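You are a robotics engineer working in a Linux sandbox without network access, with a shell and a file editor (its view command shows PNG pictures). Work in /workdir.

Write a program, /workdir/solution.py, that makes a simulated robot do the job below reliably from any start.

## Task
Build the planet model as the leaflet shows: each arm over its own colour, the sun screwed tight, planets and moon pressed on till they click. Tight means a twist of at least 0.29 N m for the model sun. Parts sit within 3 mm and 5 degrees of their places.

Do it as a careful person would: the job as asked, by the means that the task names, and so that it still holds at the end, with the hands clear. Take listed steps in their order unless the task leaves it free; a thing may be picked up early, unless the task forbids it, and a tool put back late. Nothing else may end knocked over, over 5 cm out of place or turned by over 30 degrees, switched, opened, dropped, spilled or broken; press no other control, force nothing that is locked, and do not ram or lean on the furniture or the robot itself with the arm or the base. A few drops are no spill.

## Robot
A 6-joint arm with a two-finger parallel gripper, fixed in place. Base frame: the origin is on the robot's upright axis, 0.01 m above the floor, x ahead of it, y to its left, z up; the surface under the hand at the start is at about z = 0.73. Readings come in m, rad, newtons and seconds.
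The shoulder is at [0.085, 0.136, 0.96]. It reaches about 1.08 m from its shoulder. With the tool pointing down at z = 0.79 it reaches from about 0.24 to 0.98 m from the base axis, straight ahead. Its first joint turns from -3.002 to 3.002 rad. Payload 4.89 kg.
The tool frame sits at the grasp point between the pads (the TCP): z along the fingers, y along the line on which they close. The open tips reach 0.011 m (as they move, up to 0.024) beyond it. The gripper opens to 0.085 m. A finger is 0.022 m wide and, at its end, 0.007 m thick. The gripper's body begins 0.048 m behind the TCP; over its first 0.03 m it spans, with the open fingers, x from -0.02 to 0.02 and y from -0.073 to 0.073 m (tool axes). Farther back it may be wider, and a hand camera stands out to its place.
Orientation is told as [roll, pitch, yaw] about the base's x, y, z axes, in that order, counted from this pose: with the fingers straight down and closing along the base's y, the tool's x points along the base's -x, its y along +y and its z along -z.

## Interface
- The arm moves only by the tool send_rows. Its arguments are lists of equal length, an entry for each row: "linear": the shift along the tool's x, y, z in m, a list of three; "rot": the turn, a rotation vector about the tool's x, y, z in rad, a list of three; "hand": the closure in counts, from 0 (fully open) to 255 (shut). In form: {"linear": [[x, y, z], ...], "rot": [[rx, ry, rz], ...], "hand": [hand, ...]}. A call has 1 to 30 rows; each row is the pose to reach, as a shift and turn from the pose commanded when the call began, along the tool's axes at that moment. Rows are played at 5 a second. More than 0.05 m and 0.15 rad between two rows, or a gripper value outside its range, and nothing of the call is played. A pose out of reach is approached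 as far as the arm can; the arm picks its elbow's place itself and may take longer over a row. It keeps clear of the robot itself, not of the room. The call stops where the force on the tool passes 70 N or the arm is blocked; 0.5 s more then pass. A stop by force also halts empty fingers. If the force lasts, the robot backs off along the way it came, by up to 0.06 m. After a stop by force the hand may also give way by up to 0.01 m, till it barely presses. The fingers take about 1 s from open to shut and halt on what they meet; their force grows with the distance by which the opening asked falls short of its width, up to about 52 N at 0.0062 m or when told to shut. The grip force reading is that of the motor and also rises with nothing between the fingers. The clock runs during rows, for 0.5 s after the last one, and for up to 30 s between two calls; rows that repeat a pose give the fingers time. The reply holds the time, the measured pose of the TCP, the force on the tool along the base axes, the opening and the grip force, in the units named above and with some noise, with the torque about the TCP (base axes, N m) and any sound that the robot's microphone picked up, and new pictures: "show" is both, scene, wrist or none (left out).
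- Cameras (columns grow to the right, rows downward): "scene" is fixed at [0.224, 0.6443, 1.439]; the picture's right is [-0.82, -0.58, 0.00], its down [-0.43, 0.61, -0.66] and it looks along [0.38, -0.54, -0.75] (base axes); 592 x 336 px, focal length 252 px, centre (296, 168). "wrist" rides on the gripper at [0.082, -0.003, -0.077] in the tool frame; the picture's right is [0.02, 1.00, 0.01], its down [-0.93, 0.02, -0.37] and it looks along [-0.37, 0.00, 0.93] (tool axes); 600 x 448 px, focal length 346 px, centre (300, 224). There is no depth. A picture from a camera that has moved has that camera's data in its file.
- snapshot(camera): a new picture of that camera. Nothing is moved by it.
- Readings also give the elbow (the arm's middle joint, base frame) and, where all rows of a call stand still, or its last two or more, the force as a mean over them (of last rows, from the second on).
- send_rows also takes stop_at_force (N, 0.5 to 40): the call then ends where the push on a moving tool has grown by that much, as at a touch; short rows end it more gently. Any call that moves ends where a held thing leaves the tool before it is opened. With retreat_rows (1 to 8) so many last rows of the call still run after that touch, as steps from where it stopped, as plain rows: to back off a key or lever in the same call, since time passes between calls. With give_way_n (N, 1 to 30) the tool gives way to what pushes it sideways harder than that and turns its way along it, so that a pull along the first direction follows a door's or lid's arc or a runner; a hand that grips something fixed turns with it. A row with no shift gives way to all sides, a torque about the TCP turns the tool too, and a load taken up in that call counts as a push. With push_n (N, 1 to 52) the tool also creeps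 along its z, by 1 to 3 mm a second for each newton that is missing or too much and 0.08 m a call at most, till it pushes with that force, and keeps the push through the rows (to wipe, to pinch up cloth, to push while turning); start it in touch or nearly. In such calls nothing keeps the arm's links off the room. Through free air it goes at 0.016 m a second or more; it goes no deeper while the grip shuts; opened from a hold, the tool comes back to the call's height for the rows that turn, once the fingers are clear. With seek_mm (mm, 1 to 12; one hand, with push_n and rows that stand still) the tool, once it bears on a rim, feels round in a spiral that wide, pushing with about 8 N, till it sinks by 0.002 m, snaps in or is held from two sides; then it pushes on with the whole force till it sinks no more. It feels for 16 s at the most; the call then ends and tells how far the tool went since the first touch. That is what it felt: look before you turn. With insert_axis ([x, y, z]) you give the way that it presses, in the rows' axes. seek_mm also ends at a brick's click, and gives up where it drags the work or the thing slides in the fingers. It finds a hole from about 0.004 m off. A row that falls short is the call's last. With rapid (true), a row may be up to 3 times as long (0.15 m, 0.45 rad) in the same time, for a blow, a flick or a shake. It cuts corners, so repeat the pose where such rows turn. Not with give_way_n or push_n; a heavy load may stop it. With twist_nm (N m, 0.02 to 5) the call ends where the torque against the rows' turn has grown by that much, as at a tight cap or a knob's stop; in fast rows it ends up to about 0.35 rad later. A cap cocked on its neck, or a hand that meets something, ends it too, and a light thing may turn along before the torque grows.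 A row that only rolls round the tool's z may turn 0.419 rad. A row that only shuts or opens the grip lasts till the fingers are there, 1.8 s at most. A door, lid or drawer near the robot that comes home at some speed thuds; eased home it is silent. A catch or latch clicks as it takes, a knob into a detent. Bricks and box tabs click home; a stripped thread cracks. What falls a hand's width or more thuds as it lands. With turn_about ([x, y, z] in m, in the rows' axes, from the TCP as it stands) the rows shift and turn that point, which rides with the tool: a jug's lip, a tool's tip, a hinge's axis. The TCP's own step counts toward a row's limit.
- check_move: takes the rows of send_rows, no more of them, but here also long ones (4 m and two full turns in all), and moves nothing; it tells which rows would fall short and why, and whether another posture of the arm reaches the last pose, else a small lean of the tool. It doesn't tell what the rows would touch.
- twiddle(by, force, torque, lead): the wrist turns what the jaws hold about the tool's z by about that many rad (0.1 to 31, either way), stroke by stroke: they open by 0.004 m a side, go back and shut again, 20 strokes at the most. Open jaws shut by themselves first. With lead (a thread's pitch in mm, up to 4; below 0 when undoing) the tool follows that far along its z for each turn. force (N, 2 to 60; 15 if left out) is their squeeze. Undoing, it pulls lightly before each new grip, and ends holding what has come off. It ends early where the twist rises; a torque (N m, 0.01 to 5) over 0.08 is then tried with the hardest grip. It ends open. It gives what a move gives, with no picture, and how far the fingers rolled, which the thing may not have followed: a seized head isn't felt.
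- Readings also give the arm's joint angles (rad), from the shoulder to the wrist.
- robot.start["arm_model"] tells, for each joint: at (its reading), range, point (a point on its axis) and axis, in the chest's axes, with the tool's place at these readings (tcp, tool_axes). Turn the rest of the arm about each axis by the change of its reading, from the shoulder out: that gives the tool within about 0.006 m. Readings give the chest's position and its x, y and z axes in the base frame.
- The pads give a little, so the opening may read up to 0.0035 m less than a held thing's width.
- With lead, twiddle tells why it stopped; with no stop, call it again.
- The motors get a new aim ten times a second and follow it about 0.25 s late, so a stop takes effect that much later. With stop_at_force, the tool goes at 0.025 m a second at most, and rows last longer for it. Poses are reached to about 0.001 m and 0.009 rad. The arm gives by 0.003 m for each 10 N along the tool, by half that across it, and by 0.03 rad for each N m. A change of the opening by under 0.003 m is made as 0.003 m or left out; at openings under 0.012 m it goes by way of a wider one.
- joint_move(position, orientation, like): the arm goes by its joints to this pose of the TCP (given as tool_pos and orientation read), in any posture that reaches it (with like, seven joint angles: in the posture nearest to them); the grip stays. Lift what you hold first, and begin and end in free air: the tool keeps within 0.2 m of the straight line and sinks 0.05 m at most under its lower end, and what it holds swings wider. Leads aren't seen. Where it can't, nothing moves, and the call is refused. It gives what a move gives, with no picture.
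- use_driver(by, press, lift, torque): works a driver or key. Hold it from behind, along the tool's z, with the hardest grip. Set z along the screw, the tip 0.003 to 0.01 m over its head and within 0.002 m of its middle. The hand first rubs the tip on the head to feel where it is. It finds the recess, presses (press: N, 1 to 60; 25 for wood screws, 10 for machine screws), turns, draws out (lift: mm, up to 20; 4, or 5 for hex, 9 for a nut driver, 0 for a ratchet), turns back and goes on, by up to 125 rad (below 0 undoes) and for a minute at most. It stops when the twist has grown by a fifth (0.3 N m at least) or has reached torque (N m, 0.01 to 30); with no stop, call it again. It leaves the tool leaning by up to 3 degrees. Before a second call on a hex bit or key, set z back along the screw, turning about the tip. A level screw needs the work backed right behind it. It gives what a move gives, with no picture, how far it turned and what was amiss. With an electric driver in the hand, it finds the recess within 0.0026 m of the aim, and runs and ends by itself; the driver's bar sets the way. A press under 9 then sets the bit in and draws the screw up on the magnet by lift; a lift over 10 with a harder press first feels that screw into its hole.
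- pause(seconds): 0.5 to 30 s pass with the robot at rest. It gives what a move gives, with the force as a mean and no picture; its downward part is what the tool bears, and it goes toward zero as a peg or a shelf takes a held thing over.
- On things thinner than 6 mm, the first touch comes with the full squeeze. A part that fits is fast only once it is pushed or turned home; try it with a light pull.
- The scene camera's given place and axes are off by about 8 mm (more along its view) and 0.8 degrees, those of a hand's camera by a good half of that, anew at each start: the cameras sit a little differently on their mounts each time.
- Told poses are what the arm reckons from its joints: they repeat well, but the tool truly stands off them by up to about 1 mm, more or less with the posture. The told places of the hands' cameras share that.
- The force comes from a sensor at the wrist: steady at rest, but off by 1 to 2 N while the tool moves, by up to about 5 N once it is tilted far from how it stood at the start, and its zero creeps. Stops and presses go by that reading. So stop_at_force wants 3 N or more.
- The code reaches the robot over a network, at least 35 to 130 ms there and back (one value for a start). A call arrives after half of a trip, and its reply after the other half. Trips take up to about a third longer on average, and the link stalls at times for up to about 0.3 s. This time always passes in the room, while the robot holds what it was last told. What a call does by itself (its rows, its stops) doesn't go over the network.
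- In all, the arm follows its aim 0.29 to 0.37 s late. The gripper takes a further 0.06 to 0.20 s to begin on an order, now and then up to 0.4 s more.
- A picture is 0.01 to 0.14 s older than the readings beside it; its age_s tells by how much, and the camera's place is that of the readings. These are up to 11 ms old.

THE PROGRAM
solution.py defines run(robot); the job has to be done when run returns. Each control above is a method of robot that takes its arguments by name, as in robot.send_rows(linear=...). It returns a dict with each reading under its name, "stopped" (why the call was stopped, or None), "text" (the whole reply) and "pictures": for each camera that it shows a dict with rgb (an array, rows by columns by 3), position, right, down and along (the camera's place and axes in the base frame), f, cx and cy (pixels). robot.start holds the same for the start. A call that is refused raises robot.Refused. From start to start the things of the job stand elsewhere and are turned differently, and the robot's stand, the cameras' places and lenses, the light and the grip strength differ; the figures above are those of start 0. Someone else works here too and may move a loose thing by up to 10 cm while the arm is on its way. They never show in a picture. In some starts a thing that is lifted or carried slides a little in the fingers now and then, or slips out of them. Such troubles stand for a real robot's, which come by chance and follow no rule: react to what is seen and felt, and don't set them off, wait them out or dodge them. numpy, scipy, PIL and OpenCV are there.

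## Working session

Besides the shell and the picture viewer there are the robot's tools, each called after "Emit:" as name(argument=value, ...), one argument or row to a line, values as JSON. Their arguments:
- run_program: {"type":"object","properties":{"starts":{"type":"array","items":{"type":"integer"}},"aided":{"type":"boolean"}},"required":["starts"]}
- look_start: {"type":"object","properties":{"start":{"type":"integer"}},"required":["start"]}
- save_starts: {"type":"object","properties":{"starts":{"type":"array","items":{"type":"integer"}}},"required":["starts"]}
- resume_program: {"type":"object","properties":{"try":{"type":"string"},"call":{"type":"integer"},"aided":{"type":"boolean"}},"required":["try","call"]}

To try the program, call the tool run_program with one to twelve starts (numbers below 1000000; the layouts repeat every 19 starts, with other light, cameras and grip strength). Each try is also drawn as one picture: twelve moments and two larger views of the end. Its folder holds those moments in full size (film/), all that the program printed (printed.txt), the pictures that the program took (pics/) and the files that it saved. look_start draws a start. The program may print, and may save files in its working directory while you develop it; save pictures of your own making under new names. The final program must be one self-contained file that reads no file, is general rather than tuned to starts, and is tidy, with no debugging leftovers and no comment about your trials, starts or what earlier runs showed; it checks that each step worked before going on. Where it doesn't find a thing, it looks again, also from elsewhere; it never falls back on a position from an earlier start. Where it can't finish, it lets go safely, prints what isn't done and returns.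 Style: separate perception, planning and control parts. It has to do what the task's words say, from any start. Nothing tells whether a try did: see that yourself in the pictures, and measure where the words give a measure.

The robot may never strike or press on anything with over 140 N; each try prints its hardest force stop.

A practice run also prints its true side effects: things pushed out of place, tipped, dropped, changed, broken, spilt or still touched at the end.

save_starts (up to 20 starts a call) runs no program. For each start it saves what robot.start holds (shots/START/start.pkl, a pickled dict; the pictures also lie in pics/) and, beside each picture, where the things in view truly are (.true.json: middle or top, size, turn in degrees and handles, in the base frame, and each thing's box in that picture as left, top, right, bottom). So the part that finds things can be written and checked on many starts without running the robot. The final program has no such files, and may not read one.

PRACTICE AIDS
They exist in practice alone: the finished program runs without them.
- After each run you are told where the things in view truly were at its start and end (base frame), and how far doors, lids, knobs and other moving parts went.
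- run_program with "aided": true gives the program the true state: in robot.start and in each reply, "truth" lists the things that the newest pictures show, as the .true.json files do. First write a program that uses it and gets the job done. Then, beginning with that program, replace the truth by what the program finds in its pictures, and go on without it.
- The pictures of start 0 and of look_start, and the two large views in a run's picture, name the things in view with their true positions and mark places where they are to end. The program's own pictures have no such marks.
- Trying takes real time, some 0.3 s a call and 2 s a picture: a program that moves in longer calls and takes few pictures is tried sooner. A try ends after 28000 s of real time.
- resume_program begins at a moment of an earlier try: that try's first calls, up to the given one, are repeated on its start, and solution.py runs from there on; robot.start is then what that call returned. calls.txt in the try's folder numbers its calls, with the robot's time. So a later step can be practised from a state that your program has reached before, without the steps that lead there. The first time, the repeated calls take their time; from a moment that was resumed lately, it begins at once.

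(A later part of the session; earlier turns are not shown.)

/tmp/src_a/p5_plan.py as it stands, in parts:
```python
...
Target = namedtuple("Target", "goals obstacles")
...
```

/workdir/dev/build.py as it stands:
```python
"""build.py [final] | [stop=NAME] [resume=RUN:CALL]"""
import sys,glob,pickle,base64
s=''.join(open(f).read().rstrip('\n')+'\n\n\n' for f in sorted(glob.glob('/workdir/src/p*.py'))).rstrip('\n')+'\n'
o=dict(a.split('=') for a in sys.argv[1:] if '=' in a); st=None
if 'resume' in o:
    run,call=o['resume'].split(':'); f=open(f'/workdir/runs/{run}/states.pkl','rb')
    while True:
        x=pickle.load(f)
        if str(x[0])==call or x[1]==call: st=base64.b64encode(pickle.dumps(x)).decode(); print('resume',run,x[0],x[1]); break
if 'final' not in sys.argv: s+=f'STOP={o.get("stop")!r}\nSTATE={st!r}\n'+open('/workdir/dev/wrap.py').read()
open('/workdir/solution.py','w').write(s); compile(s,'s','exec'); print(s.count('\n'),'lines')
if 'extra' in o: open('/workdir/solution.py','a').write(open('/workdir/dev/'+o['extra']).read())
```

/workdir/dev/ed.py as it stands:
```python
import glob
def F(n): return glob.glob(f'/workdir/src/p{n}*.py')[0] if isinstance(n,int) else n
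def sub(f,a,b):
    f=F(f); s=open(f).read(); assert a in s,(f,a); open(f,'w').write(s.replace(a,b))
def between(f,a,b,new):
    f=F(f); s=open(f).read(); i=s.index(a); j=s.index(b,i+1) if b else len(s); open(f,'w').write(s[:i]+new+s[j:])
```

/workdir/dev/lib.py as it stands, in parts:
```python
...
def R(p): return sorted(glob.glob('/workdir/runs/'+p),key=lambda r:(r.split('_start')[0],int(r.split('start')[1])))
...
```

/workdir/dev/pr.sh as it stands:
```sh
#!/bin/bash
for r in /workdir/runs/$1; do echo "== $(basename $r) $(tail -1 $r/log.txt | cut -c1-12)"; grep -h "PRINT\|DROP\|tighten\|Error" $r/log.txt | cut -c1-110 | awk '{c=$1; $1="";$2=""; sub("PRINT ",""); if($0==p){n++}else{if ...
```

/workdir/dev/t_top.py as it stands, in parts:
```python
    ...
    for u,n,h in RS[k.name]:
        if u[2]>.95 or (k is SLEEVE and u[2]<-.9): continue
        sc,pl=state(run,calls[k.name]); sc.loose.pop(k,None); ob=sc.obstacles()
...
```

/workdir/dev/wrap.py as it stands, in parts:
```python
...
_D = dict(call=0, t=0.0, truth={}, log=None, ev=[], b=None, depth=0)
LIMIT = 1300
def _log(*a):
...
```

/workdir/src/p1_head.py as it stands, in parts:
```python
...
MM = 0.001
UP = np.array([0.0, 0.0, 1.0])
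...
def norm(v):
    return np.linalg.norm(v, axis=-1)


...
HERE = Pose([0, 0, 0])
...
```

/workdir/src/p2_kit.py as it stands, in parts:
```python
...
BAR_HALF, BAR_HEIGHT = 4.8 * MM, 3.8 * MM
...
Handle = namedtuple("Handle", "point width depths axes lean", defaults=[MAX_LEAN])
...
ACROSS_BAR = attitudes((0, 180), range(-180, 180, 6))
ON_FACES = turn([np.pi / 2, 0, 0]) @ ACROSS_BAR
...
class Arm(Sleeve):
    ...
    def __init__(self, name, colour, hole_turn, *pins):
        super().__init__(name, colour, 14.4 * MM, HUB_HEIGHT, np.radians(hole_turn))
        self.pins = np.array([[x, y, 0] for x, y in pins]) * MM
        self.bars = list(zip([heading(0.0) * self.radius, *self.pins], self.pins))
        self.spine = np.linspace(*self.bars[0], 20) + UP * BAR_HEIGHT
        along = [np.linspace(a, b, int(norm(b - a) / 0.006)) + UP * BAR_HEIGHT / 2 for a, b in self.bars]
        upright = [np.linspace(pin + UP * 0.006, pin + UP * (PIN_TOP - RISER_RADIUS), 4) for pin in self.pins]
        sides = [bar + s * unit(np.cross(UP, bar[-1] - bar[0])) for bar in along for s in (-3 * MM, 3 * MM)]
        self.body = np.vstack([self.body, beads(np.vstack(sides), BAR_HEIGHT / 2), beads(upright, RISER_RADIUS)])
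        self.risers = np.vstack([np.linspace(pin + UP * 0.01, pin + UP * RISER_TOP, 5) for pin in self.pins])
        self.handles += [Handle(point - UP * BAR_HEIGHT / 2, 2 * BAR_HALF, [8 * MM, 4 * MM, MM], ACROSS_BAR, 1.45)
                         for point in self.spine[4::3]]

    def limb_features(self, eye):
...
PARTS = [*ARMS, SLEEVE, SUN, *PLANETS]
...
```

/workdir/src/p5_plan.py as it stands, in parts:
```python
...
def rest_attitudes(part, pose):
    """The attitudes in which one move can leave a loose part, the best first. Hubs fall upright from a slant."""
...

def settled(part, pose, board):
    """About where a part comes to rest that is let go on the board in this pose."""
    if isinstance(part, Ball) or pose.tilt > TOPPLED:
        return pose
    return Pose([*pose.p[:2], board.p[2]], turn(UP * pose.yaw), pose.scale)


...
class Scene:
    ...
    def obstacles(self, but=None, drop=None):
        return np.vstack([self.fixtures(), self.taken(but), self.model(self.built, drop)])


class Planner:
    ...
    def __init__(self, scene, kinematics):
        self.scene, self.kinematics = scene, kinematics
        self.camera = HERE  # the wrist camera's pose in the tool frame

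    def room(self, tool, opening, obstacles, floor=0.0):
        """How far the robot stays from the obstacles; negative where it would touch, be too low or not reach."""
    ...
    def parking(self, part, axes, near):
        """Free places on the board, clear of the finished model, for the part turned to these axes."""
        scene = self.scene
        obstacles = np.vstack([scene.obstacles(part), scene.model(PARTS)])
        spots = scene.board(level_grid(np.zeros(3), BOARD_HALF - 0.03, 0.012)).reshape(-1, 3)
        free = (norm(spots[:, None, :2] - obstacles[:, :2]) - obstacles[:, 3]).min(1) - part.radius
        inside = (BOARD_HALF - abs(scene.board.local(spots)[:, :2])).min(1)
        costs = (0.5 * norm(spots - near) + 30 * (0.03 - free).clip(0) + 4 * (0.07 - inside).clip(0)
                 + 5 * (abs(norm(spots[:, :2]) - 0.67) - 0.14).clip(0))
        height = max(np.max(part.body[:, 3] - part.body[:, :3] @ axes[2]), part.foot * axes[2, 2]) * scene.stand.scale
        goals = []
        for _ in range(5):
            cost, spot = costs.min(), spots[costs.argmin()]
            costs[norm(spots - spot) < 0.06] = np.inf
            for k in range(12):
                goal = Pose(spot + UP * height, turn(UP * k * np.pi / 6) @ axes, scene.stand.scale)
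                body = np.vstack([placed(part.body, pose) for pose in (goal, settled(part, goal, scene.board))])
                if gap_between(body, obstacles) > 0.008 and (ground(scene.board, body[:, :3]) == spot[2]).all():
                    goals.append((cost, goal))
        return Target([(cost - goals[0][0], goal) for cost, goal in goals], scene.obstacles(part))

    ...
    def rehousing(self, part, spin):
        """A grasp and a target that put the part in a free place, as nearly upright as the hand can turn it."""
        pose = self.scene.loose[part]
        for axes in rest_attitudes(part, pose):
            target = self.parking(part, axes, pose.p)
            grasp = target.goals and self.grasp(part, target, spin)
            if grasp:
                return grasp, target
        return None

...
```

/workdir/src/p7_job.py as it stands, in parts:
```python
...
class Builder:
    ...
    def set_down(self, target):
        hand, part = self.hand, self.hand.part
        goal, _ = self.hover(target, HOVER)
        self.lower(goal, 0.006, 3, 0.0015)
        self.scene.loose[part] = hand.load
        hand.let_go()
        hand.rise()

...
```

```bash
cd /workdir/dev && cat > /tmp/e.py <<'EOF'
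import sys; sys.path.insert(0,'/workdir/dev')
from ed import *
sub(2,'''        self.handles += [Handle(point - UP * BAR_HEIGHT / 2, 2 * BAR_HALF, [8 * MM, 4 * MM, MM], ACROSS_BAR, 1.45)
                         for point in self.spine[4::3]]
''','''        for point in self.spine[6::4] - UP * BAR_HEIGHT / 2:
            self.handles += [Handle(point, 2 * BAR_HALF, [8 * MM, 4 * MM, MM], ACROSS_BAR, 1.45),
                             Handle(point, BAR_HEIGHT, [3 * MM], ON_FACES, 0.4)]
''')
sub(5,'''        self.camera = HERE  # the wrist camera's pose in the tool frame
''','''        self.camera = HERE  # the wrist camera's pose in the tool frame
        self.vacated = []  # poses from which parts had to be moved
''')
sub(5,'''                    goals.append((cost, goal))
''','''                    repeats = sum(norm(goal.p - old.p) < 0.05 and goal.R[:, 0] @ old.R[:, 0] > 0.7 for old in self.vacated)
                    goals.append((cost + repeats, goal))
''')
sub(5,"Target([(cost - goals[0][0], goal) for cost, goal in goals], scene.obstacles(part))","Target(goals, scene.obstacles(part))")
sub(5,'''        goals = []
        for _ in range(5):
''','''        goals, costs = [], costs - costs.min()
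        for _ in range(5 + 3 * isinstance(part, Arm)):
''')
sub(5,'''        for axes in rest_attitudes(part, pose):
''','''        self.vacated.append(pose)
        for axes in rest_attitudes(part, pose):
''')
sub(7,"self.scene.loose[part] = hand.load\n","self.scene.loose[part] = settled(part, hand.load, self.scene.board)\n")
EOF
python /tmp/e.py; (timeout 570 python t_top.py 026_start28 > /tmp/o1 & timeout 570 python t_top.py 026_start23 1 > /tmp/o2; wait); cat /tmp/o1 /tmp/o2 | grep -v "^[^[]*\[[^[]*MOUNT"; wc -l /tmp/o1 /tmp/o2
```

```text
blue arm n12 r0.83 gap44 t175: [w9 l1 l1]->175 [w9 l1 l1]->175 [w9 l1 l1]->175 [w9 l1 l1]->175 [w9 l1 l1]->175 18s
blue arm n1 r0.77 gap8 t140: [w9 l40 l40]->140 [w9 l40 l40]->140 [w9 l40 l40]->140 [w9 l40 l40]->140 [w9 l40 l40]->140 27s
teal arm n10 r0.84 gap14 t90: [w11 l27 l27]->90 [w11 l3 l38]->52 MOUNT w28 l6 26s
teal arm n1 r0.82 gap9 t145: [w9 l40 l40]->145 [w9 l35 l35]->145 [w9 l35 l35]->145 [w9 l35 l35]->145 [w9 l35 l35]->145 23s
orange arm n12 r0.80 gap7 t90: [w4 l10 l10]->90 [w4 l2 l2]->90 [w11 l2 l39]->52 MOUNT w28 l0 16s
green arm n18 r0.92 gap15 t170: [w28 l2 l2]->170 [w9 l50 l71]->49 MOUNT w28 l6 17s
yellow arm n13 r0.84 gap66 t168: [w9 l0 l0]->168 [w9 l36 l75]->57 MOUNT w28 l0 6s
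grey arm n10 r0.69 gap20 t90: [w11 l38 l38]->90 [w11 l4 l39]->52 MOUNT w28 l0 9s
sleeve n39 r0.60 gap4 t90: [w17 l26 l26]->90 [w23 l13 l53]->32 MOUNT w23 l0 9s
blue arm n12 r0.89 gap13 t175: [w29 l1 l1]->175 [w29 l1 l1]->175 [w29 l1 l1]->175 [w10 l37 l81]->57 MOUNT w29 l0 15s
blue arm n1 r0.88 gap5 t140: [w10 l40 l40]->140 [w10 l40 l40]->140 [w10 l41 l41]->140 [w10 l40 l40]->140 [w10 l40 l40]->140 31s
teal arm n13 r0.80 gap10 t175: [w29 l1 l1]->175 [w29 l1 l1]->175 [w29 l1 l1]->175 [w29 l1 l1]->175 [w10 l55 l80]->40 19s
teal arm n1 r0.88 gap4 t145: NO PLAN 36s
brown arm n13 r0.84 gap28 t174: [w10 l0 l0]->174 [w29 l0 l0]->174 [w10 l54 l71]->49 MOUNT w29 l0 13s
orange arm n14 r0.83 gap24 t173: [w29 l1 l1]->173 [w10 l1 l1]->173 [w10 l53 l80]->40 MOUNT w29 l0 12s
red arm n10 r0.88 gap11 t90: [w4 l1 l1]->90 [w12 l1 l39]->52 MOUNT w29 l0 7s
yellow arm n14 r0.86 gap5 t90: [w4 l2 l2]->90 [w12 l2 l39]->52 MOUNT w29 l0 6s
yellow arm n13 r0.81 gap8 t168: NO PLAN 12s
grey arm n13 r0.80 gap17 t165: [w29 l3 l3]->165 [w10 l51 l74]->40 MOUNT w29 l0 7s
  28 /tmp/o1
  28 /tmp/o2
  56 total
```

```bash
cd /workdir/dev && cat > /tmp/e.py <<'EOF'
import sys; sys.path.insert(0,'/workdir/dev')
from ed import *
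sub(5,'''self.vacated = []  # poses from which parts had to be moved''','''self.vacated = {part: [] for part in PARTS}  # the poses from which each part had to be moved''')
sub(5,'''                    repeats = sum(norm(goal.p - old.p) < 0.05 and goal.R[:, 0] @ old.R[:, 0] > 0.7 for old in self.vacated)
                    goals.append((cost + repeats, goal))
''','''                    goals.append((cost + sum(sameness(goal, old) for old in self.vacated[part]), goal))
''')
sub(5,"self.vacated.append(pose)","self.vacated[part].append(pose)")
sub(5,'''def settled(''','''def sameness(a, b):
    """A cost for leaving a part at the same tilt and in much the same place or heading as before."""
    return (abs(a.tilt - b.tilt) < 0.2) * (0.2 * (norm(a.p - b.p) < 0.05) + 0.8 * max(a.R[:, 0] @ b.R[:, 0], 0))


def settled(''')
sub('/workdir/dev/t_top.py',"if u[2]>.95 or","if u[2]>.95 or n<3 or")
EOF
python /tmp/e.py; (timeout 570 python t_top.py 026_start29 2 > /tmp/o1 & timeout 570 python t_top.py 026_start23 1 > /tmp/o2; wait); cat /tmp/o1 /tmp/o2 | grep -v "^[^[]*\[[^[]*MOUNT"; wc -l /tmp/o1 /tmp/o2; cd ..; python dev/t_plan.py 3 4 | cut -c1-130
```

```text
brown arm n10 r0.53 gap11 t90: NO PLAN 16s
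red arm n10 r0.77 gap46 t90: [w4 l5 l5]->90 [w11 l1 l39]->52 MOUNT w28 l0 17s
red arm n13 r0.73 gap2 t172: NO PLAN 74s
green arm n18 r0.69 gap33 t170: [w9 l2 l2]->170 [w9 l38 l75]->57 MOUNT w28 l0 14s
blue arm n12 r0.89 gap13 t175: [w29 l1 l1]->175 [w10 l1 l1]->175 [w10 l61 l74]->40 MOUNT w29 l0 23s
teal arm n13 r0.80 gap10 t175: [w29 l1 l1]->175 [w29 l1 l1]->175 [w10 l61 l74]->40 MOUNT w29 l0 16s
orange arm n14 r0.77 gap22 t173: [w10 l1 l1]->173 [w10 l53 l80]->40 MOUNT w29 l0 7s
red arm n13 r0.83 gap23 t172: [w10 l2 l2]->172 [w10 l46 l77]->49 MOUNT w29 l0 8s
green arm n9 r0.88 gap11 t90: [w4 l0 l0]->90 [w29 l44 l16]->52 MOUNT w29 l12 17s
grey arm n13 r0.81 gap14 t165: [w10 l21 l21]->165 [w10 l39 l77]->49 MOUNT w29 l12 15s
  25 /tmp/o1
  25 /tmp/o2
  50 total
runs/017_start3 19 in way [] 0.1s
    yellow arm r0.73  lean24 off0 d6.4 sp12 True ['17@354', '59@121', '160@121', '212@0'] 3.2+0.2s
    Earth r0.91  lean6 off-0 d6.0 sp12 True ['20@358', '62@286', '240@286', '240@0', '177@0'] 0.1+0.1s
runs/017_start4 19 in way ['Jupiter'] 0.0s
    teal arm r1.03  lean18 off-0 d6.3 sp12 True ['27@345', '69@227', '160@227', '205@0'] 1.0+0.3s
    brown arm r0.98  lean6 off0 d8.3 sp12 True ['26@318', '89@106', '160@106', '203@0'] 0.2+0.1s
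    Uranus r0.75 PARK 49->0 lean24 off-0 d6.0 sp12 True ['19@183', '71@0'] 0.1+0.0s
```

```bash
cd /workdir && sed -i 's/^LIMIT = 1300/LIMIT = 1700/' dev/wrap.py && python dev/build.py
```

```text
2093 lines
```

Emit:
run_program(
  starts=[31,32,33,34,35,36,37,39,40,41,42,43],
  aided=true,
)

```text
start 31: the program ran to its end; ended at 1250 s after 597 calls; force stops 0; side effects: none; picture: runs/027_start31/film.png
truly, at the start (base frame, m): planet stand middle [0.744, 0.237, 0.829], turned -84.0 degrees; planet arm middle [0.777, 0.546, 0.769], turned 94.0 degrees; planet arm middle [0.899, 0.54, 0.769], turned -88.0 degrees; planet arm middle [0.578, 0.157, 0.769], turned 120.0 degrees; planet arm middle [0.693, 0.098, 0.769], turned -115.0 degrees; planet neptune middle [0.859, -0.079, 0.768], turned 160.0 degrees; planet uranus middle [0.64, -0.166, 0.768], turned -14.0 degrees; planet saturn middle [0.768, -0.163, 0.771], turned -129.0 degrees; planet jupiter middle [0.608, 0.309, 0.774], turned -155.0 degrees; planet mars middle [0.673, -0.117, 0.764], turned 146.0 degrees; planet earth middle [0.905, -0.15, 0.758], turned 180.0 degrees; planet venus middle [0.706, -0.172, 0.766], turned 134.0 degrees; planet mercury middle [0.856, -0.206, 0.755], turned -65.0 degrees; model sun middle [0.554, -0.202, 0.769], turned -51.0 degrees
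truly, at the end (base frame, m): planet stand middle [0.743, 0.237, 0.829], turned -90.0 degrees; planet arm middle [0.804, 0.298, 0.794], turned 45.0 degrees; planet arm middle [0.798, 0.183, 0.805], turned -45.0 degrees; planet arm middle [0.677, 0.237, 0.817], turned -180.0 degrees; planet arm middle [0.798, 0.237, 0.828], turned 0.0 degrees; planet arm middle [0.743, 0.281, 0.84], turned 90.0 degrees; planet arm middle [0.732, 0.201, 0.851], turned -90.0 degrees; planet arm middle [0.725, 0.256, 0.863], turned 135.0 degrees; planet arm middle [0.73, 0.223, 0.874], turned -135.0 degrees; brass sleeve middle [0.743, 0.237, 0.88], turned 0.0 degrees; planet uranus middle [0.859, 0.122, 0.826], turned -13.0 degrees; planet saturn middle [0.602, 0.237, 0.84], turned -128.0 degrees; planet jupiter middle [0.862, 0.237, 0.854], turned -154.0 degrees; planet mars middle [0.743, 0.334, 0.856], turned 146.0 degrees; planet earth middle [0.744, 0.156, 0.87], turned 150.0 degrees; planet mercury middle [0.71, 0.203, 0.89], turned -110.0 degrees

start 32: the program ran to its end; ended at 1110 s after 553 calls; force stops 0; side effects: none; picture: runs/027_start32/film.png
truly, at the start (base frame, m): planet stand middle [0.661, 0.143, 0.82], turned 85.0 degrees; planet arm middle [0.834, 0.38, 0.761], turned 73.0 degrees; planet arm middle [0.964, 0.381, 0.761], turned 82.0 degrees; planet arm middle [0.901, 0.383, 0.761], turned 74.0 degrees; planet arm middle [0.8, 0.399, 0.761], turned -102.0 degrees; planet arm middle [0.746, 0.401, 0.761], turned 92.0 degrees; planet arm middle [0.802, -0.032, 0.761], turned -3.0 degrees; planet arm middle [0.661, 0.408, 0.761], turned -104.0 degrees; planet arm middle [0.614, -0.027, 0.761], turned 62.0 degrees; brass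 sleeve middle [0.681, 0.29, 0.756], turned -43.0 degrees; planet neptune middle [0.605, -0.234, 0.76], turned -126.0 degrees; planet uranus middle [0.824, -0.279, 0.76], turned -103.0 degrees; planet saturn middle [0.844, -0.348, 0.754], turned 163.0 degrees; planet jupiter middle [0.604, -0.123, 0.766], turned 150.0 degrees; planet mars middle [0.777, -0.356, 0.748], turned 73.0 degrees; planet venus middle [0.791, -0.225, 0.758], turned -166.0 degrees
truly, at the end (base frame, m): planet stand middle [0.664, 0.14, 0.82], turned 74.0 degrees; planet arm middle [0.589, 0.1, 0.785], turned -151.0 degrees; planet arm middle [0.628, 0.207, 0.797], turned 119.0 degrees; planet arm middle [0.726, 0.122, 0.808], turned -16.0 degrees; planet arm middle [0.612, 0.156, 0.819], turned 164.0 degrees; planet arm middle [0.652, 0.099, 0.831], turned -106.0 degrees; planet arm middle [0.685, 0.17, 0.842], turned 73.0 degrees; planet arm middle [0.676, 0.117, 0.853], turned -62.0 degrees; planet arm middle [0.681, 0.149, 0.865], turned 28.0 degrees; brass sleeve middle [0.664, 0.14, 0.871], turned -108.0 degrees; planet neptune middle [0.506, 0.054, 0.805], turned -127.0 degrees; planet uranus middle [0.587, 0.281, 0.817], turned -104.0 degrees; planet saturn middle [0.798, 0.101, 0.831], turned 160.0 degrees; planet jupiter middle [0.551, 0.173, 0.845], turned 178.0 degrees; planet mars middle [0.637, 0.048, 0.847], turned 71.0 degrees; planet venus middle [0.693, 0.085, 0.871], turned -152.0 degrees

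start 33: the program ran to its end; ended at 1455 s after 726 calls; force stops 0; side effects: none; picture: runs/027_start33/film.png
truly, at the start (base frame, m): planet stand middle [0.444, -0.417, 0.825], turned -164.0 degrees; planet arm middle [0.878, -0.422, 0.764], turned -136.0 degrees; planet arm middle [0.883, -0.339, 0.764], turned 31.0 degrees; planet arm middle [0.83, -0.314, 0.764], turned -155.0 degrees; planet arm middle [0.82, -0.245, 0.764], turned 35.0 degrees; planet arm middle [0.75, -0.21, 0.764], turned 58.0 degrees; planet arm middle [0.338, -0.553, 0.764], turned -135.0 degrees; planet arm middle [0.708, -0.165, 0.764], turned -112.0 degrees; planet arm middle [0.301, -0.494, 0.764], turned -119.0 degrees; brass sleeve middle [0.587, -0.307, 0.759], turned 55.0 degrees; planet neptune middle [0.396, -0.752, 0.763], turned -137.0 degrees; planet uranus middle [0.283, -0.914, 0.754], turned -10.0 degrees; planet saturn middle [0.207, -0.743, 0.756], turned 72.0 degrees; planet jupiter middle [0.367, -0.632, 0.769], turned 2.0 degrees; planet mars middle [0.322, -0.774, 0.76], turned 84.0 degrees; planet earth middle [0.742, -0.608, 0.752], turned 16.0 degrees
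truly, at the end (base frame, m): planet stand middle [0.445, -0.418, 0.825], turned -169.0 degrees; planet arm middle [0.517, -0.467, 0.789], turned -34.0 degrees; planet arm middle [0.401, -0.483, 0.801], turned -124.0 degrees; planet arm middle [0.432, -0.353, 0.813], turned 101.0 degrees; planet arm middle [0.456, -0.473, 0.824], turned -79.0 degrees; planet arm middle [0.489, -0.41, 0.836], turned 11.0 degrees; planet arm middle [0.407, -0.414, 0.848], turned -169.0 degrees; planet arm middle [0.46, -0.396, 0.859], turned 56.0 degrees; planet arm middle [0.429, -0.408, 0.871], turned 146.0 degrees; planet neptune middle [0.598, -0.521, 0.81], turned -141.0 degrees; planet uranus middle [0.353, -0.556, 0.822], turned -7.0 degrees; planet saturn middle [0.417, -0.278, 0.836], turned 64.0 degrees; planet jupiter middle [0.468, -0.537, 0.851], turned 14.0 degrees; planet mars middle [0.542, -0.399, 0.853], turned 111.0 degrees; planet earth middle [0.365, -0.434, 0.867], turned 45.0 degrees; planet venus middle [0.481, -0.365, 0.878], turned 69.0 degrees

start 34: the program ran to its end; ended at 1334 s after 642 calls; force stops 0; side effects: none; picture: runs/027_start34/film.png
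truly, at the start (base frame, m): planet stand middle [0.614, 0.224, 0.817], turned 45.0 degrees; planet arm middle [0.823, 0.534, 0.757], turned -88.0 degrees; planet arm middle [0.729, 0.525, 0.757], turned 89.0 degrees; planet arm middle [0.778, 0.543, 0.757], turned 82.0 degrees; planet arm middle [0.671, 0.556, 0.757], turned -100.0 degrees; planet arm middle [0.556, 0.515, 0.757], turned 27.0 degrees; planet arm middle [0.606, -0.012, 0.757], turned 6.0 degrees; planet arm middle [0.547, 0.607, 0.757], turned 1.0 degrees; planet arm middle [0.494, -0.006, 0.749], turned 116.0 degrees; brass sleeve middle [0.569, 0.446, 0.752], turned -149.0 degrees; planet neptune middle [0.704, -0.228, 0.746], turned -29.0 degrees; planet uranus middle [0.792, -0.138, 0.757], turned -95.0 degrees; planet saturn middle [0.748, -0.071, 0.767], turned 84.0 degrees; planet jupiter middle [0.709, 0.032, 0.762], turned -153.0 degrees; planet earth middle [0.869, -0.178, 0.746], turned -133.0 degrees; planet venus middle [0.642, -0.103, 0.754], turned 79.0 degrees
truly, at the end (base frame, m): planet stand middle [0.614, 0.226, 0.817], turned 39.0 degrees; planet arm middle [0.529, 0.235, 0.782], turned 174.0 degrees; planet arm middle [0.622, 0.302, 0.793], turned 84.0 degrees; planet arm middle [0.656, 0.175, 0.805], turned -51.0 degrees; planet arm middle [0.58, 0.268, 0.816], turned 129.0 degrees; planet arm middle [0.58, 0.199, 0.828], turned -140.0 degrees; planet arm middle [0.649, 0.24, 0.839], turned 39.0 degrees; planet arm middle [0.612, 0.2, 0.851], turned -95.0 degrees; planet arm middle [0.633, 0.225, 0.862], turned -5.0 degrees; planet neptune middle [0.434, 0.245, 0.802], turned -63.0 degrees; planet uranus middle [0.63, 0.388, 0.814], turned -100.0 degrees; planet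 saturn middle [0.703, 0.117, 0.828], turned 77.0 degrees; planet jupiter middle [0.539, 0.318, 0.842], turned -129.0 degrees; planet mars middle [0.539, 0.164, 0.844], turned 46.0 degrees; planet earth middle [0.676, 0.277, 0.858], turned -64.0 degrees; planet venus middle [0.608, 0.164, 0.869], turned 74.0 degrees

start 35: the program ran to its end; ended at 1363 s after 660 calls; force stops 0; side effects: none; picture: runs/027_start35/film.png
truly, at the start (base frame, m): planet stand middle [0.678, 0.185, 0.824], turned 179.0 degrees; planet arm middle [0.749, 0.46, 0.763], turned -81.0 degrees; planet arm middle [0.869, 0.445, 0.763], turned -100.0 degrees; planet arm middle [0.8, 0.45, 0.763], turned 88.0 degrees; planet arm middle [0.676, 0.478, 0.763], turned 98.0 degrees; planet arm middle [0.623, 0.434, 0.763], turned 76.0 degrees; planet arm middle [0.559, -0.112, 0.763], turned -66.0 degrees; planet arm middle [0.544, 0.44, 0.763], turned 61.0 degrees; planet arm middle [0.65, 0.017, 0.763], turned 161.0 degrees; brass sleeve middle [0.496, 0.047, 0.749], turned 180.0 degrees; planet neptune middle [0.829, -0.18, 0.762], turned 112.0 degrees; planet uranus middle [0.642, -0.268, 0.762], turned -163.0 degrees; planet saturn middle [0.736, -0.169, 0.773], turned -129.0 degrees; planet jupiter middle [0.528, 0.11, 0.768], turned -114.0 degrees; planet mars middle [0.705, -0.253, 0.758], turned -34.0 degrees; planet venus middle [0.595, -0.233, 0.76], turned -154.0 degrees
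truly, at the end (base frame, m): planet stand middle [0.678, 0.186, 0.824], turned 176.0 degrees; planet arm middle [0.736, 0.119, 0.789], turned -49.0 degrees; planet arm middle [0.619, 0.135, 0.8], turned -139.0 degrees; planet arm middle [0.684, 0.254, 0.812], turned 86.0 degrees; planet arm middle [0.674, 0.13, 0.824], turned -95.0 degrees; planet arm middle [0.723, 0.182, 0.836], turned -5.0 degrees; planet arm middle [0.643, 0.201, 0.847], turned 175.0 degrees; planet arm middle [0.699, 0.203, 0.859], turned 41.0 degrees; planet arm middle [0.665, 0.201, 0.871], turned 131.0 degrees; brass sleeve middle [0.678, 0.186, 0.877], turned 175.0 degrees; planet neptune middle [0.8, 0.044, 0.809], turned 108.0 degrees; planet uranus middle [0.551, 0.077, 0.822], turned -168.0 degrees; planet saturn middle [0.689, 0.331, 0.836], turned -134.0 degrees; planet jupiter middle [0.669, 0.064, 0.851], turned -105.0 degrees; planet mars middle [0.778, 0.178, 0.853], turned 7.0 degrees; planet earth middle [0.596, 0.193, 0.867], turned -153.0 degrees

start 36: the program ran to its end; ended at 425 s after 175 calls; force stops 0; side effects: none; picture: runs/027_start36/film.png
truly, at the start (base frame, m): planet stand middle [0.774, 0.203, 0.83], turned -82.0 degrees; planet arm middle [0.894, 0.523, 0.768], turned 99.0 degrees; planet arm middle [0.842, 0.529, 0.768], turned 93.0 degrees; planet arm middle [0.796, 0.513, 0.768], turned 88.0 degrees; planet arm middle [0.745, 0.514, 0.768], turned -99.0 degrees; planet arm middle [0.679, 0.543, 0.768], turned -115.0 degrees; planet arm middle [0.684, 0.034, 0.768], turned -44.0 degrees; planet arm middle [0.604, 0.591, 0.768], turned -85.0 degrees; planet arm middle [0.616, 0.147, 0.768], turned -82.0 degrees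; brass sleeve middle [0.651, 0.304, 0.762], turned -2.0 degrees; planet neptune middle [0.703, -0.084, 0.767], turned 35.0 degrees; planet uranus middle [0.63, -0.208, 0.767], turned -8.0 degrees; planet saturn middle [0.712, -0.219, 0.77], turned -147.0 degrees; planet jupiter middle [0.553, 0.113, 0.764], turned -178.0 degrees; planet mars middle [0.718, -0.156, 0.763], turned -14.0 degrees; planet venus middle [0.764, -0.085, 0.765], turned 18.0 degrees
truly, at the end (base frame, m): planet stand middle [0.774, 0.203, 0.83], turned -82.0 degrees; planet arm middle [0.894, 0.523, 0.768], turned 99.0 degrees; planet arm middle [0.842, 0.529, 0.768], turned 93.0 degrees; planet arm middle [0.796, 0.513, 0.768], turned 88.0 degrees; planet arm middle [0.745, 0.514, 0.768], turned -99.0 degrees; planet arm middle [0.679, 0.543, 0.768], turned -115.0 degrees; planet arm middle [0.684, 0.034, 0.768], turned -44.0 degrees; planet arm middle [0.604, 0.591, 0.768], turned -85.0 degrees; planet arm middle [0.616, 0.147, 0.768], turned -82.0 degrees; brass sleeve middle [0.651, 0.304, 0.762], turned -2.0 degrees; planet saturn middle [0.712, -0.219, 0.77], turned -147.0 degrees; planet jupiter middle [0.553, 0.113, 0.764], turned -178.0 degrees; model sun middle [0.593, -0.147, 0.776], turned -77.0 degrees

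start 37: the program ran to its end; ended at 1245 s after 615 calls; force stops 0; side effects: none; picture: runs/027_start37/film.png
truly, at the start (base frame, m): planet stand middle [0.701, 0.302, 0.832], turned 105.0 degrees; planet arm middle [0.849, 0.623, 0.77], turned -63.0 degrees; planet arm middle [0.728, 0.56, 0.77], turned 84.0 degrees; planet arm middle [0.772, 0.536, 0.77], turned 94.0 degrees; planet arm middle [0.67, 0.533, 0.77], turned -76.0 degrees; planet arm middle [0.619, 0.518, 0.77], turned 103.0 degrees; planet arm middle [0.641, -0.048, 0.77], turned 112.0 degrees; planet arm middle [0.54, 0.564, 0.77], turned 46.0 degrees; planet arm middle [0.57, 0.032, 0.77], turned 21.0 degrees; brass sleeve middle [0.527, 0.465, 0.764], turned -34.0 degrees; planet neptune middle [0.678, -0.121, 0.768], turned -59.0 degrees; planet uranus middle [0.649, -0.216, 0.769], turned 67.0 degrees; planet saturn middle [0.568, -0.068, 0.771], turned -45.0 degrees; planet jupiter middle [0.547, 0.136, 0.775], turned 104.0 degrees; planet mars middle [0.802, -0.197, 0.765], turned 129.0 degrees; planet earth middle [0.901, 0.178, 0.757], turned -149.0 degrees
truly, at the end (base frame, m): planet stand middle [0.7, 0.302, 0.832], turned 105.0 degrees; planet arm middle [0.656, 0.225, 0.795], turned -120.0 degrees; planet arm middle [0.631, 0.342, 0.807], turned 150.0 degrees; planet arm middle [0.767, 0.32, 0.819], turned 15.0 degrees; planet arm middle [0.646, 0.288, 0.831], turned -165.0 degrees; planet arm middle [0.712, 0.258, 0.843], turned -75.0 degrees; planet arm middle [0.702, 0.341, 0.855], turned 105.0 degrees; planet arm middle [0.724, 0.289, 0.867], turned -30.0 degrees; planet neptune middle [0.607, 0.139, 0.816], turned -59.0 degrees;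 planet uranus middle [0.554, 0.386, 0.829], turned 67.0 degrees; planet saturn middle [0.842, 0.341, 0.843], turned -45.0 degrees; planet jupiter middle [0.582, 0.27, 0.858], turned 104.0 degrees; planet earth middle [0.679, 0.383, 0.874], turned 69.0 degrees; model sun middle [0.7, 0.302, 0.917], turned -155.0 degrees; planet kit board middle [0.711, 0.223, 0.757], turned -86.0 degrees

start 39: the program ran to its end; ended at 1416 s after 707 calls; force stops 1, the hardest at 70 N; side effects: none; picture: runs/027_start39/film.png
truly, at the start (base frame, m): planet stand middle [0.639, -0.289, 0.811], turned 32.0 degrees; planet arm middle [0.981, -0.255, 0.754], turned 61.0 degrees; planet arm middle [0.905, -0.169, 0.754], turned 54.0 degrees; planet arm middle [0.945, -0.188, 0.754], turned 54.0 degrees; planet arm middle [0.811, -0.125, 0.754], turned -162.0 degrees; planet arm middle [0.859, 0.016, 0.754], turned 81.0 degrees; planet arm middle [0.413, -0.428, 0.754], turned -134.0 degrees; planet arm middle [0.794, -0.079, 0.754], turned 1.0 degrees; planet arm middle [0.537, -0.387, 0.754], turned -125.0 degrees; brass sleeve middle [0.824, -0.231, 0.748], turned -13.0 degrees; planet neptune middle [0.388, -0.691, 0.744], turned -76.0 degrees; planet uranus middle [0.453, -0.547, 0.753], turned -29.0 degrees; planet saturn middle [0.339, -0.65, 0.747], turned 63.0 degrees; planet jupiter middle [0.594, -0.445, 0.758], turned -24.0 degrees; planet mars middle [0.383, -0.577, 0.749], turned -33.0 degrees; planet earth middle [0.708, -0.529, 0.751], turned 0.0 degrees
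truly, at the end (base frame, m): planet stand middle [0.633, -0.325, 0.811], turned 48.0 degrees; planet arm middle [0.55, -0.333, 0.777], turned -175.0 degrees; planet arm middle [0.627, -0.251, 0.789], turned 95.0 degrees; planet arm middle [0.683, -0.366, 0.8], turned -40.0 degrees; planet arm middle [0.594, -0.29, 0.81], turned 138.0 degrees; planet arm middle [0.605, -0.357, 0.821], turned -132.0 degrees; planet arm middle [0.665, -0.306, 0.867], turned 48.0 degrees; planet arm middle [0.794, -0.079, 0.754], turned 1.0 degrees; planet arm middle [0.535, -0.388, 0.754], turned -124.0 degrees; brass sleeve middle [0.824, -0.231, 0.748], turned -13.0 degrees; planet neptune middle [0.388, -0.691, 0.744], turned -76.0 degrees; planet uranus middle [0.453, -0.547, 0.753], turned -29.0 degrees; planet saturn middle [0.339, -0.65, 0.747], turned 63.0 degrees; planet jupiter middle [0.594, -0.445, 0.758], turned -24.0 degrees; planet mars middle [0.383, -0.577, 0.749], turned -33.0 degrees; planet earth middle [0.708, -0.529, 0.751], turned 0.0 degrees

start 40: the program ran to its end; ended at 1175 s after 591 calls; force stops 0; side effects: none; picture: runs/027_start40/film.png
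truly, at the start (base frame, m): planet stand middle [0.664, 0.255, 0.818], turned -83.0 degrees; planet arm middle [0.811, 0.524, 0.76], turned 87.0 degrees; planet arm middle [0.704, 0.538, 0.76], turned 84.0 degrees; planet arm middle [0.74, 0.535, 0.76], turned 90.0 degrees; planet arm middle [0.639, 0.527, 0.76], turned 85.0 degrees; planet arm middle [0.565, 0.593, 0.76], turned -96.0 degrees; planet arm middle [0.69, 0.092, 0.76], turned -109.0 degrees; planet arm middle [0.493, 0.564, 0.759], turned -4.0 degrees; planet arm middle [0.467, 0.026, 0.752], turned -124.0 degrees; brass sleeve middle [0.668, 0.365, 0.755], turned -109.0 degrees; planet neptune middle [0.743, -0.089, 0.759], turned 178.0 degrees; planet uranus middle [0.583, -0.049, 0.76], turned -41.0 degrees; planet saturn middle [0.634, -0.22, 0.754], turned 111.0 degrees; planet jupiter middle [0.476, 0.181, 0.757], turned 155.0 degrees; planet mars middle [0.538, -0.214, 0.748], turned -33.0 degrees; planet earth middle [0.839, -0.203, 0.749], turned -78.0 degrees
truly, at the end (base frame, m): planet stand middle [0.664, 0.25, 0.818], turned -94.0 degrees; planet arm middle [0.727, 0.304, 0.784], turned 41.0 degrees; planet arm middle [0.712, 0.194, 0.795], turned -49.0 degrees; planet arm middle [0.6, 0.254, 0.806], turned 176.0 degrees; planet arm middle [0.716, 0.246, 0.817], turned -4.0 degrees; planet arm middle [0.666, 0.292, 0.829], turned 86.0 degrees; planet arm middle [0.65, 0.216, 0.84], turned -94.0 degrees; planet arm middle [0.647, 0.269, 0.851], turned 131.0 degrees; planet arm middle [0.65, 0.238, 0.862], turned -139.0 degrees; brass sleeve middle [0.664, 0.25, 0.868], turned 175.0 degrees; planet neptune middle [0.796, 0.365, 0.804], turned -171.0 degrees; planet uranus middle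 [0.766, 0.131, 0.815], turned -44.0 degrees; planet saturn middle [0.527, 0.259, 0.829], turned 107.0 degrees; planet jupiter middle [0.778, 0.242, 0.843], turned 151.0 degrees; planet mars middle [0.67, 0.344, 0.845], turned -37.0 degrees; planet earth middle [0.658, 0.172, 0.858], turned 8.0 degrees

start 41: the program ran to its end; ended at 1556 s after 723 calls; force stops 0; side effects: none; picture: runs/027_start41/film.png
truly, at the start (base frame, m): planet stand middle [0.604, 0.196, 0.82], turned 144.0 degrees; planet arm middle [0.797, 0.544, 0.759], turned 97.0 degrees; planet arm middle [0.676, 0.546, 0.759], turned -83.0 degrees; planet arm middle [0.749, 0.525, 0.759], turned -71.0 degrees; planet arm middle [0.624, 0.548, 0.759], turned -80.0 degrees; planet arm middle [0.581, 0.514, 0.759], turned 96.0 degrees; planet arm middle [0.581, -0.069, 0.759], turned 1.0 degrees; planet arm middle [0.475, 0.556, 0.756], turned 128.0 degrees; planet arm middle [0.735, 0.04, 0.759], turned -65.0 degrees; brass sleeve middle [0.6, 0.401, 0.753], turned 113.0 degrees; planet neptune middle [0.886, -0.198, 0.758], turned -109.0 degrees; planet uranus middle [0.715, -0.218, 0.758], turned 4.0 degrees; planet saturn middle [0.721, -0.123, 0.761], turned -157.0 degrees; planet jupiter middle [0.582, 0.047, 0.764], turned -126.0 degrees; planet earth middle [0.892, 0.196, 0.747], turned 133.0 degrees; planet venus middle [0.846, -0.058, 0.756], turned 165.0 degrees
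truly, at the end (base frame, m): planet stand middle [0.606, 0.193, 0.82], turned 134.0 degrees; planet arm middle [0.605, 0.105, 0.784], turned -91.0 degrees; planet arm middle [0.528, 0.195, 0.796], turned 179.0 degrees; planet arm middle [0.655, 0.24, 0.808], turned 44.0 degrees; planet arm middle [0.566, 0.155, 0.819], turned -136.0 degrees; planet arm middle [0.637, 0.161, 0.831], turned -46.0 degrees; planet arm middle [0.59, 0.228, 0.843], turned 133.0 degrees; planet arm middle [0.633, 0.193, 0.855], turned -1.0 degrees; planet arm middle [0.607, 0.213, 0.866], turned 88.0 degrees; brass sleeve middle [0.606, 0.193, 0.873], turned 133.0 degrees; planet neptune middle [0.604, 0.007, 0.805], turned -114.0 degrees; planet uranus middle [0.44, 0.197, 0.817], turned 3.0 degrees; planet saturn middle [0.71, 0.294, 0.831], turned -158.0 degrees; planet jupiter middle [0.519, 0.109, 0.846], turned -37.0 degrees; planet mars middle [0.675, 0.122, 0.848], turned -61.0 degrees; planet earth middle [0.55, 0.253, 0.862], turned 132.0 degrees

start 42: the program ran to its end; ended at 1660 s after 802 calls; force stops 0; side effects: none; picture: runs/027_start42/film.png
truly, at the start (base frame, m): planet stand middle [0.657, -0.242, 0.824], turned -148.0 degrees; planet arm middle [0.965, -0.096, 0.762], turned 47.0 degrees; planet arm middle [1.049, -0.126, 0.762], turned 59.0 degrees; planet arm middle [1.011, -0.111, 0.762], turned 49.0 degrees; planet arm middle [0.937, -0.046, 0.762], turned 47.0 degrees; planet arm middle [0.902, 0.051, 0.762], turned 152.0 degrees; planet arm middle [0.502, -0.439, 0.762], turned -97.0 degrees; planet arm middle [0.837, 0.025, 0.762], turned -174.0 degrees; planet arm middle [0.483, -0.325, 0.762], turned -166.0 degrees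; brass sleeve middle [0.834, -0.115, 0.757], turned -43.0 degrees; planet neptune middle [0.636, -0.581, 0.761], turned -110.0 degrees; planet uranus middle [0.355, -0.636, 0.752], turned 69.0 degrees; planet saturn middle [0.541, -0.587, 0.764], turned -32.0 degrees; planet jupiter middle [0.629, -0.433, 0.767], turned 8.0 degrees; planet mars middle [0.401, -0.566, 0.758], turned 36.0 degrees; planet earth middle [0.741, -0.467, 0.76], turned 45.0 degrees
truly, at the end (base frame, m): planet stand middle [0.659, -0.244, 0.824], turned -149.0 degrees; planet arm middle [0.744, -0.266, 0.788], turned -14.0 degrees; planet arm middle [0.639, -0.32, 0.8], turned -105.0 degrees; planet arm middle [0.624, -0.186, 0.811], turned 121.0 degrees; planet arm middle [0.687, -0.292, 0.823], turned -60.0 degrees; planet arm middle [0.697, -0.221, 0.835], turned 31.0 degrees; planet arm middle [0.622, -0.252, 0.847], turned -150.0 degrees; planet arm middle [0.666, -0.217, 0.858], turned 76.0 degrees; planet arm middle [0.64, -0.239, 0.87], turned 166.0 degrees; planet neptune middle [0.84, -0.29, 0.809], turned -114.0 degrees; planet uranus middle [0.617, -0.405, 0.821], turned 161.0 degrees; planet saturn middle [0.585, -0.119, 0.835], turned -31.0 degrees; planet jupiter middle [0.72, -0.348, 0.85], turned -81.0 degrees; planet mars middle [0.745, -0.192, 0.852], turned 82.0 degrees; planet earth middle [0.588, -0.285, 0.866], turned -15.0 degrees; planet venus middle [0.675, -0.181, 0.877], turned -63.0 degrees

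start 43: the program ran to its end; ended at 3136 s after 1701 calls; force stops 0; side effects: none; picture: runs/027_start43/film.png
truly, at the start (base frame, m): planet stand middle [0.72, 0.191, 0.831], turned -86.0 degrees; planet arm middle [0.951, 0.483, 0.768], turned 16.0 degrees; planet arm middle [0.76, 0.479, 0.771], turned 92.0 degrees; planet arm middle [0.814, 0.44, 0.771], turned -91.0 degrees; planet arm middle [0.723, 0.466, 0.771], turned 86.0 degrees; planet arm middle [0.661, 0.505, 0.771], turned -121.0 degrees; planet arm middle [0.671, -0.002, 0.771], turned -78.0 degrees; planet arm middle [0.573, 0.486, 0.77], turned 62.0 degrees; planet arm middle [0.589, 0.096, 0.771], turned -50.0 degrees; brass sleeve middle [0.726, 0.336, 0.765], turned -19.0 degrees; planet neptune middle [0.621, -0.167, 0.769], turned -8.0 degrees; planet uranus middle [0.82, -0.235, 0.77], turned 124.0 degrees; planet saturn middle [0.793, -0.131, 0.772], turned 78.0 degrees; planet jupiter middle [0.602, 0.182, 0.775], turned 132.0 degrees; planet mars middle [0.737, -0.26, 0.766], turned -120.0 degrees; planet earth middle [0.903, 0.084, 0.759], turned -160.0 degrees
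truly, at the end (base frame, m): planet stand middle [0.723, 0.191, 0.831], turned -86.0 degrees; planet arm middle [0.78, 0.257, 0.796], turned 49.0 degrees; planet arm middle [0.781, 0.141, 0.807], turned -41.0 degrees; planet arm middle [0.656, 0.187, 0.819], turned -176.0 degrees; planet arm middle [0.778, 0.195, 0.83], turned 4.0 degrees; planet arm middle [0.72, 0.236, 0.842], turned 94.0 degrees; planet arm middle [0.714, 0.155, 0.853], turned -86.0 degrees; planet arm middle [0.71, 0.177, 0.876], turned -132.0 degrees; planet neptune middle [0.692, 0.399, 0.769], turned 19.0 degrees; planet uranus middle [0.787, 0.065, 0.77], turned 66.0 degrees; planet saturn middle [0.61, 0.095, 0.772], turned 79.0 degrees; planet jupiter middle [0.792, -0.008, 0.775], turned -111.0 degrees; planet earth middle [0.903, 0.084, 0.759], turned -160.0 degrees; model sun middle [0.723, 0.191, 0.919], turned 144.0 degrees; planet kit board middle [0.713, 0.157, 0.758], turned -96.0 degrees; planet leaflet middle [1.084, 0.19, 0.88], turned -104.0 degrees
] > LIMIT: raise SystemError('too long')
                           ^^^^^^^^^^^^^^^^^^^^^^^^^^^^^
SystemError: too long
```

```bash
cd /workdir; dev/pr.sh '027*'
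```

```text
== 027_start31  597 1249.9 
375 tighten () -> 0.42; 597 The model is built.
== 027_start32  553 1109.7 
313 tighten () -> 0.35; 553 The model is built.
== 027_start33  726 1454.6 
359 tighten () -> 0.36; 615 Earth: it doesn't click; 726 The model is built.
== 027_start34  642 1333.6 
333 tighten () -> 0.45; 642 The model is built.
== 027_start35  660 1363.1 
64 blue arm: the fingers didn't close on it; 128 brown arm: it slipped out of the fingers; 422 tighten () -> 0.45; 660 The model is built.
== 027_start36  175  425.1 
29 survey: the stand is nowhere to be seen x6; 175 Not fitted: blue arm, teal arm, brown arm, orange arm, red arm, green arm, yellow arm, grey
== 027_start37  615 1244.8 
327 tighten () -> 0.44; 615 The model is built.
== 027_start39  707 1416.1 
187 green arm: it doesn't show in its place; 313 green arm: the arm stopped on its way x3; 575 green arm: it is nowhere to be seen; 706 green arm: the arm stopped on its way; 707 Stopped: the arm stopped on its way; 707 Not fitted: green arm, yellow arm, grey arm, sleeve, sun, Jupiter, Saturn, Uranus, Neptune,
== 027_start40  591 1175.1 
262 sleeve: the fingers didn't close on it; 360 tighten () -> 0.36; 591 The model is built.
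== 027_start41  723 1556.0 
163 brown arm: it slipped out of the fingers; 454 tighten () -> 0.36; 723 The model is built.
== 027_start42  802 1660.3 
336 tighten () -> 0.43; 417 Uranus: it slipped out of the fingers; 576 Neptune: it slipped out of the fingers; 802 The model is built.
== 027_start43 
152 orange arm: it has been moved; 329 tighten () -> 0.04; 331 The sun isn't tight: the twist reached 0.04 N m.; 363 Jupiter: it doesn't click x6; 598 Saturn: it doesn't click x6; 820 Uranus: it doesn't click x6; 1070 Neptune: it doesn't click x6; 1333 moon: it doesn't click x6; 1606 Venus: it doesn't click x2; if > LIMIT: raise SystemError('too long'); SystemError: long
```

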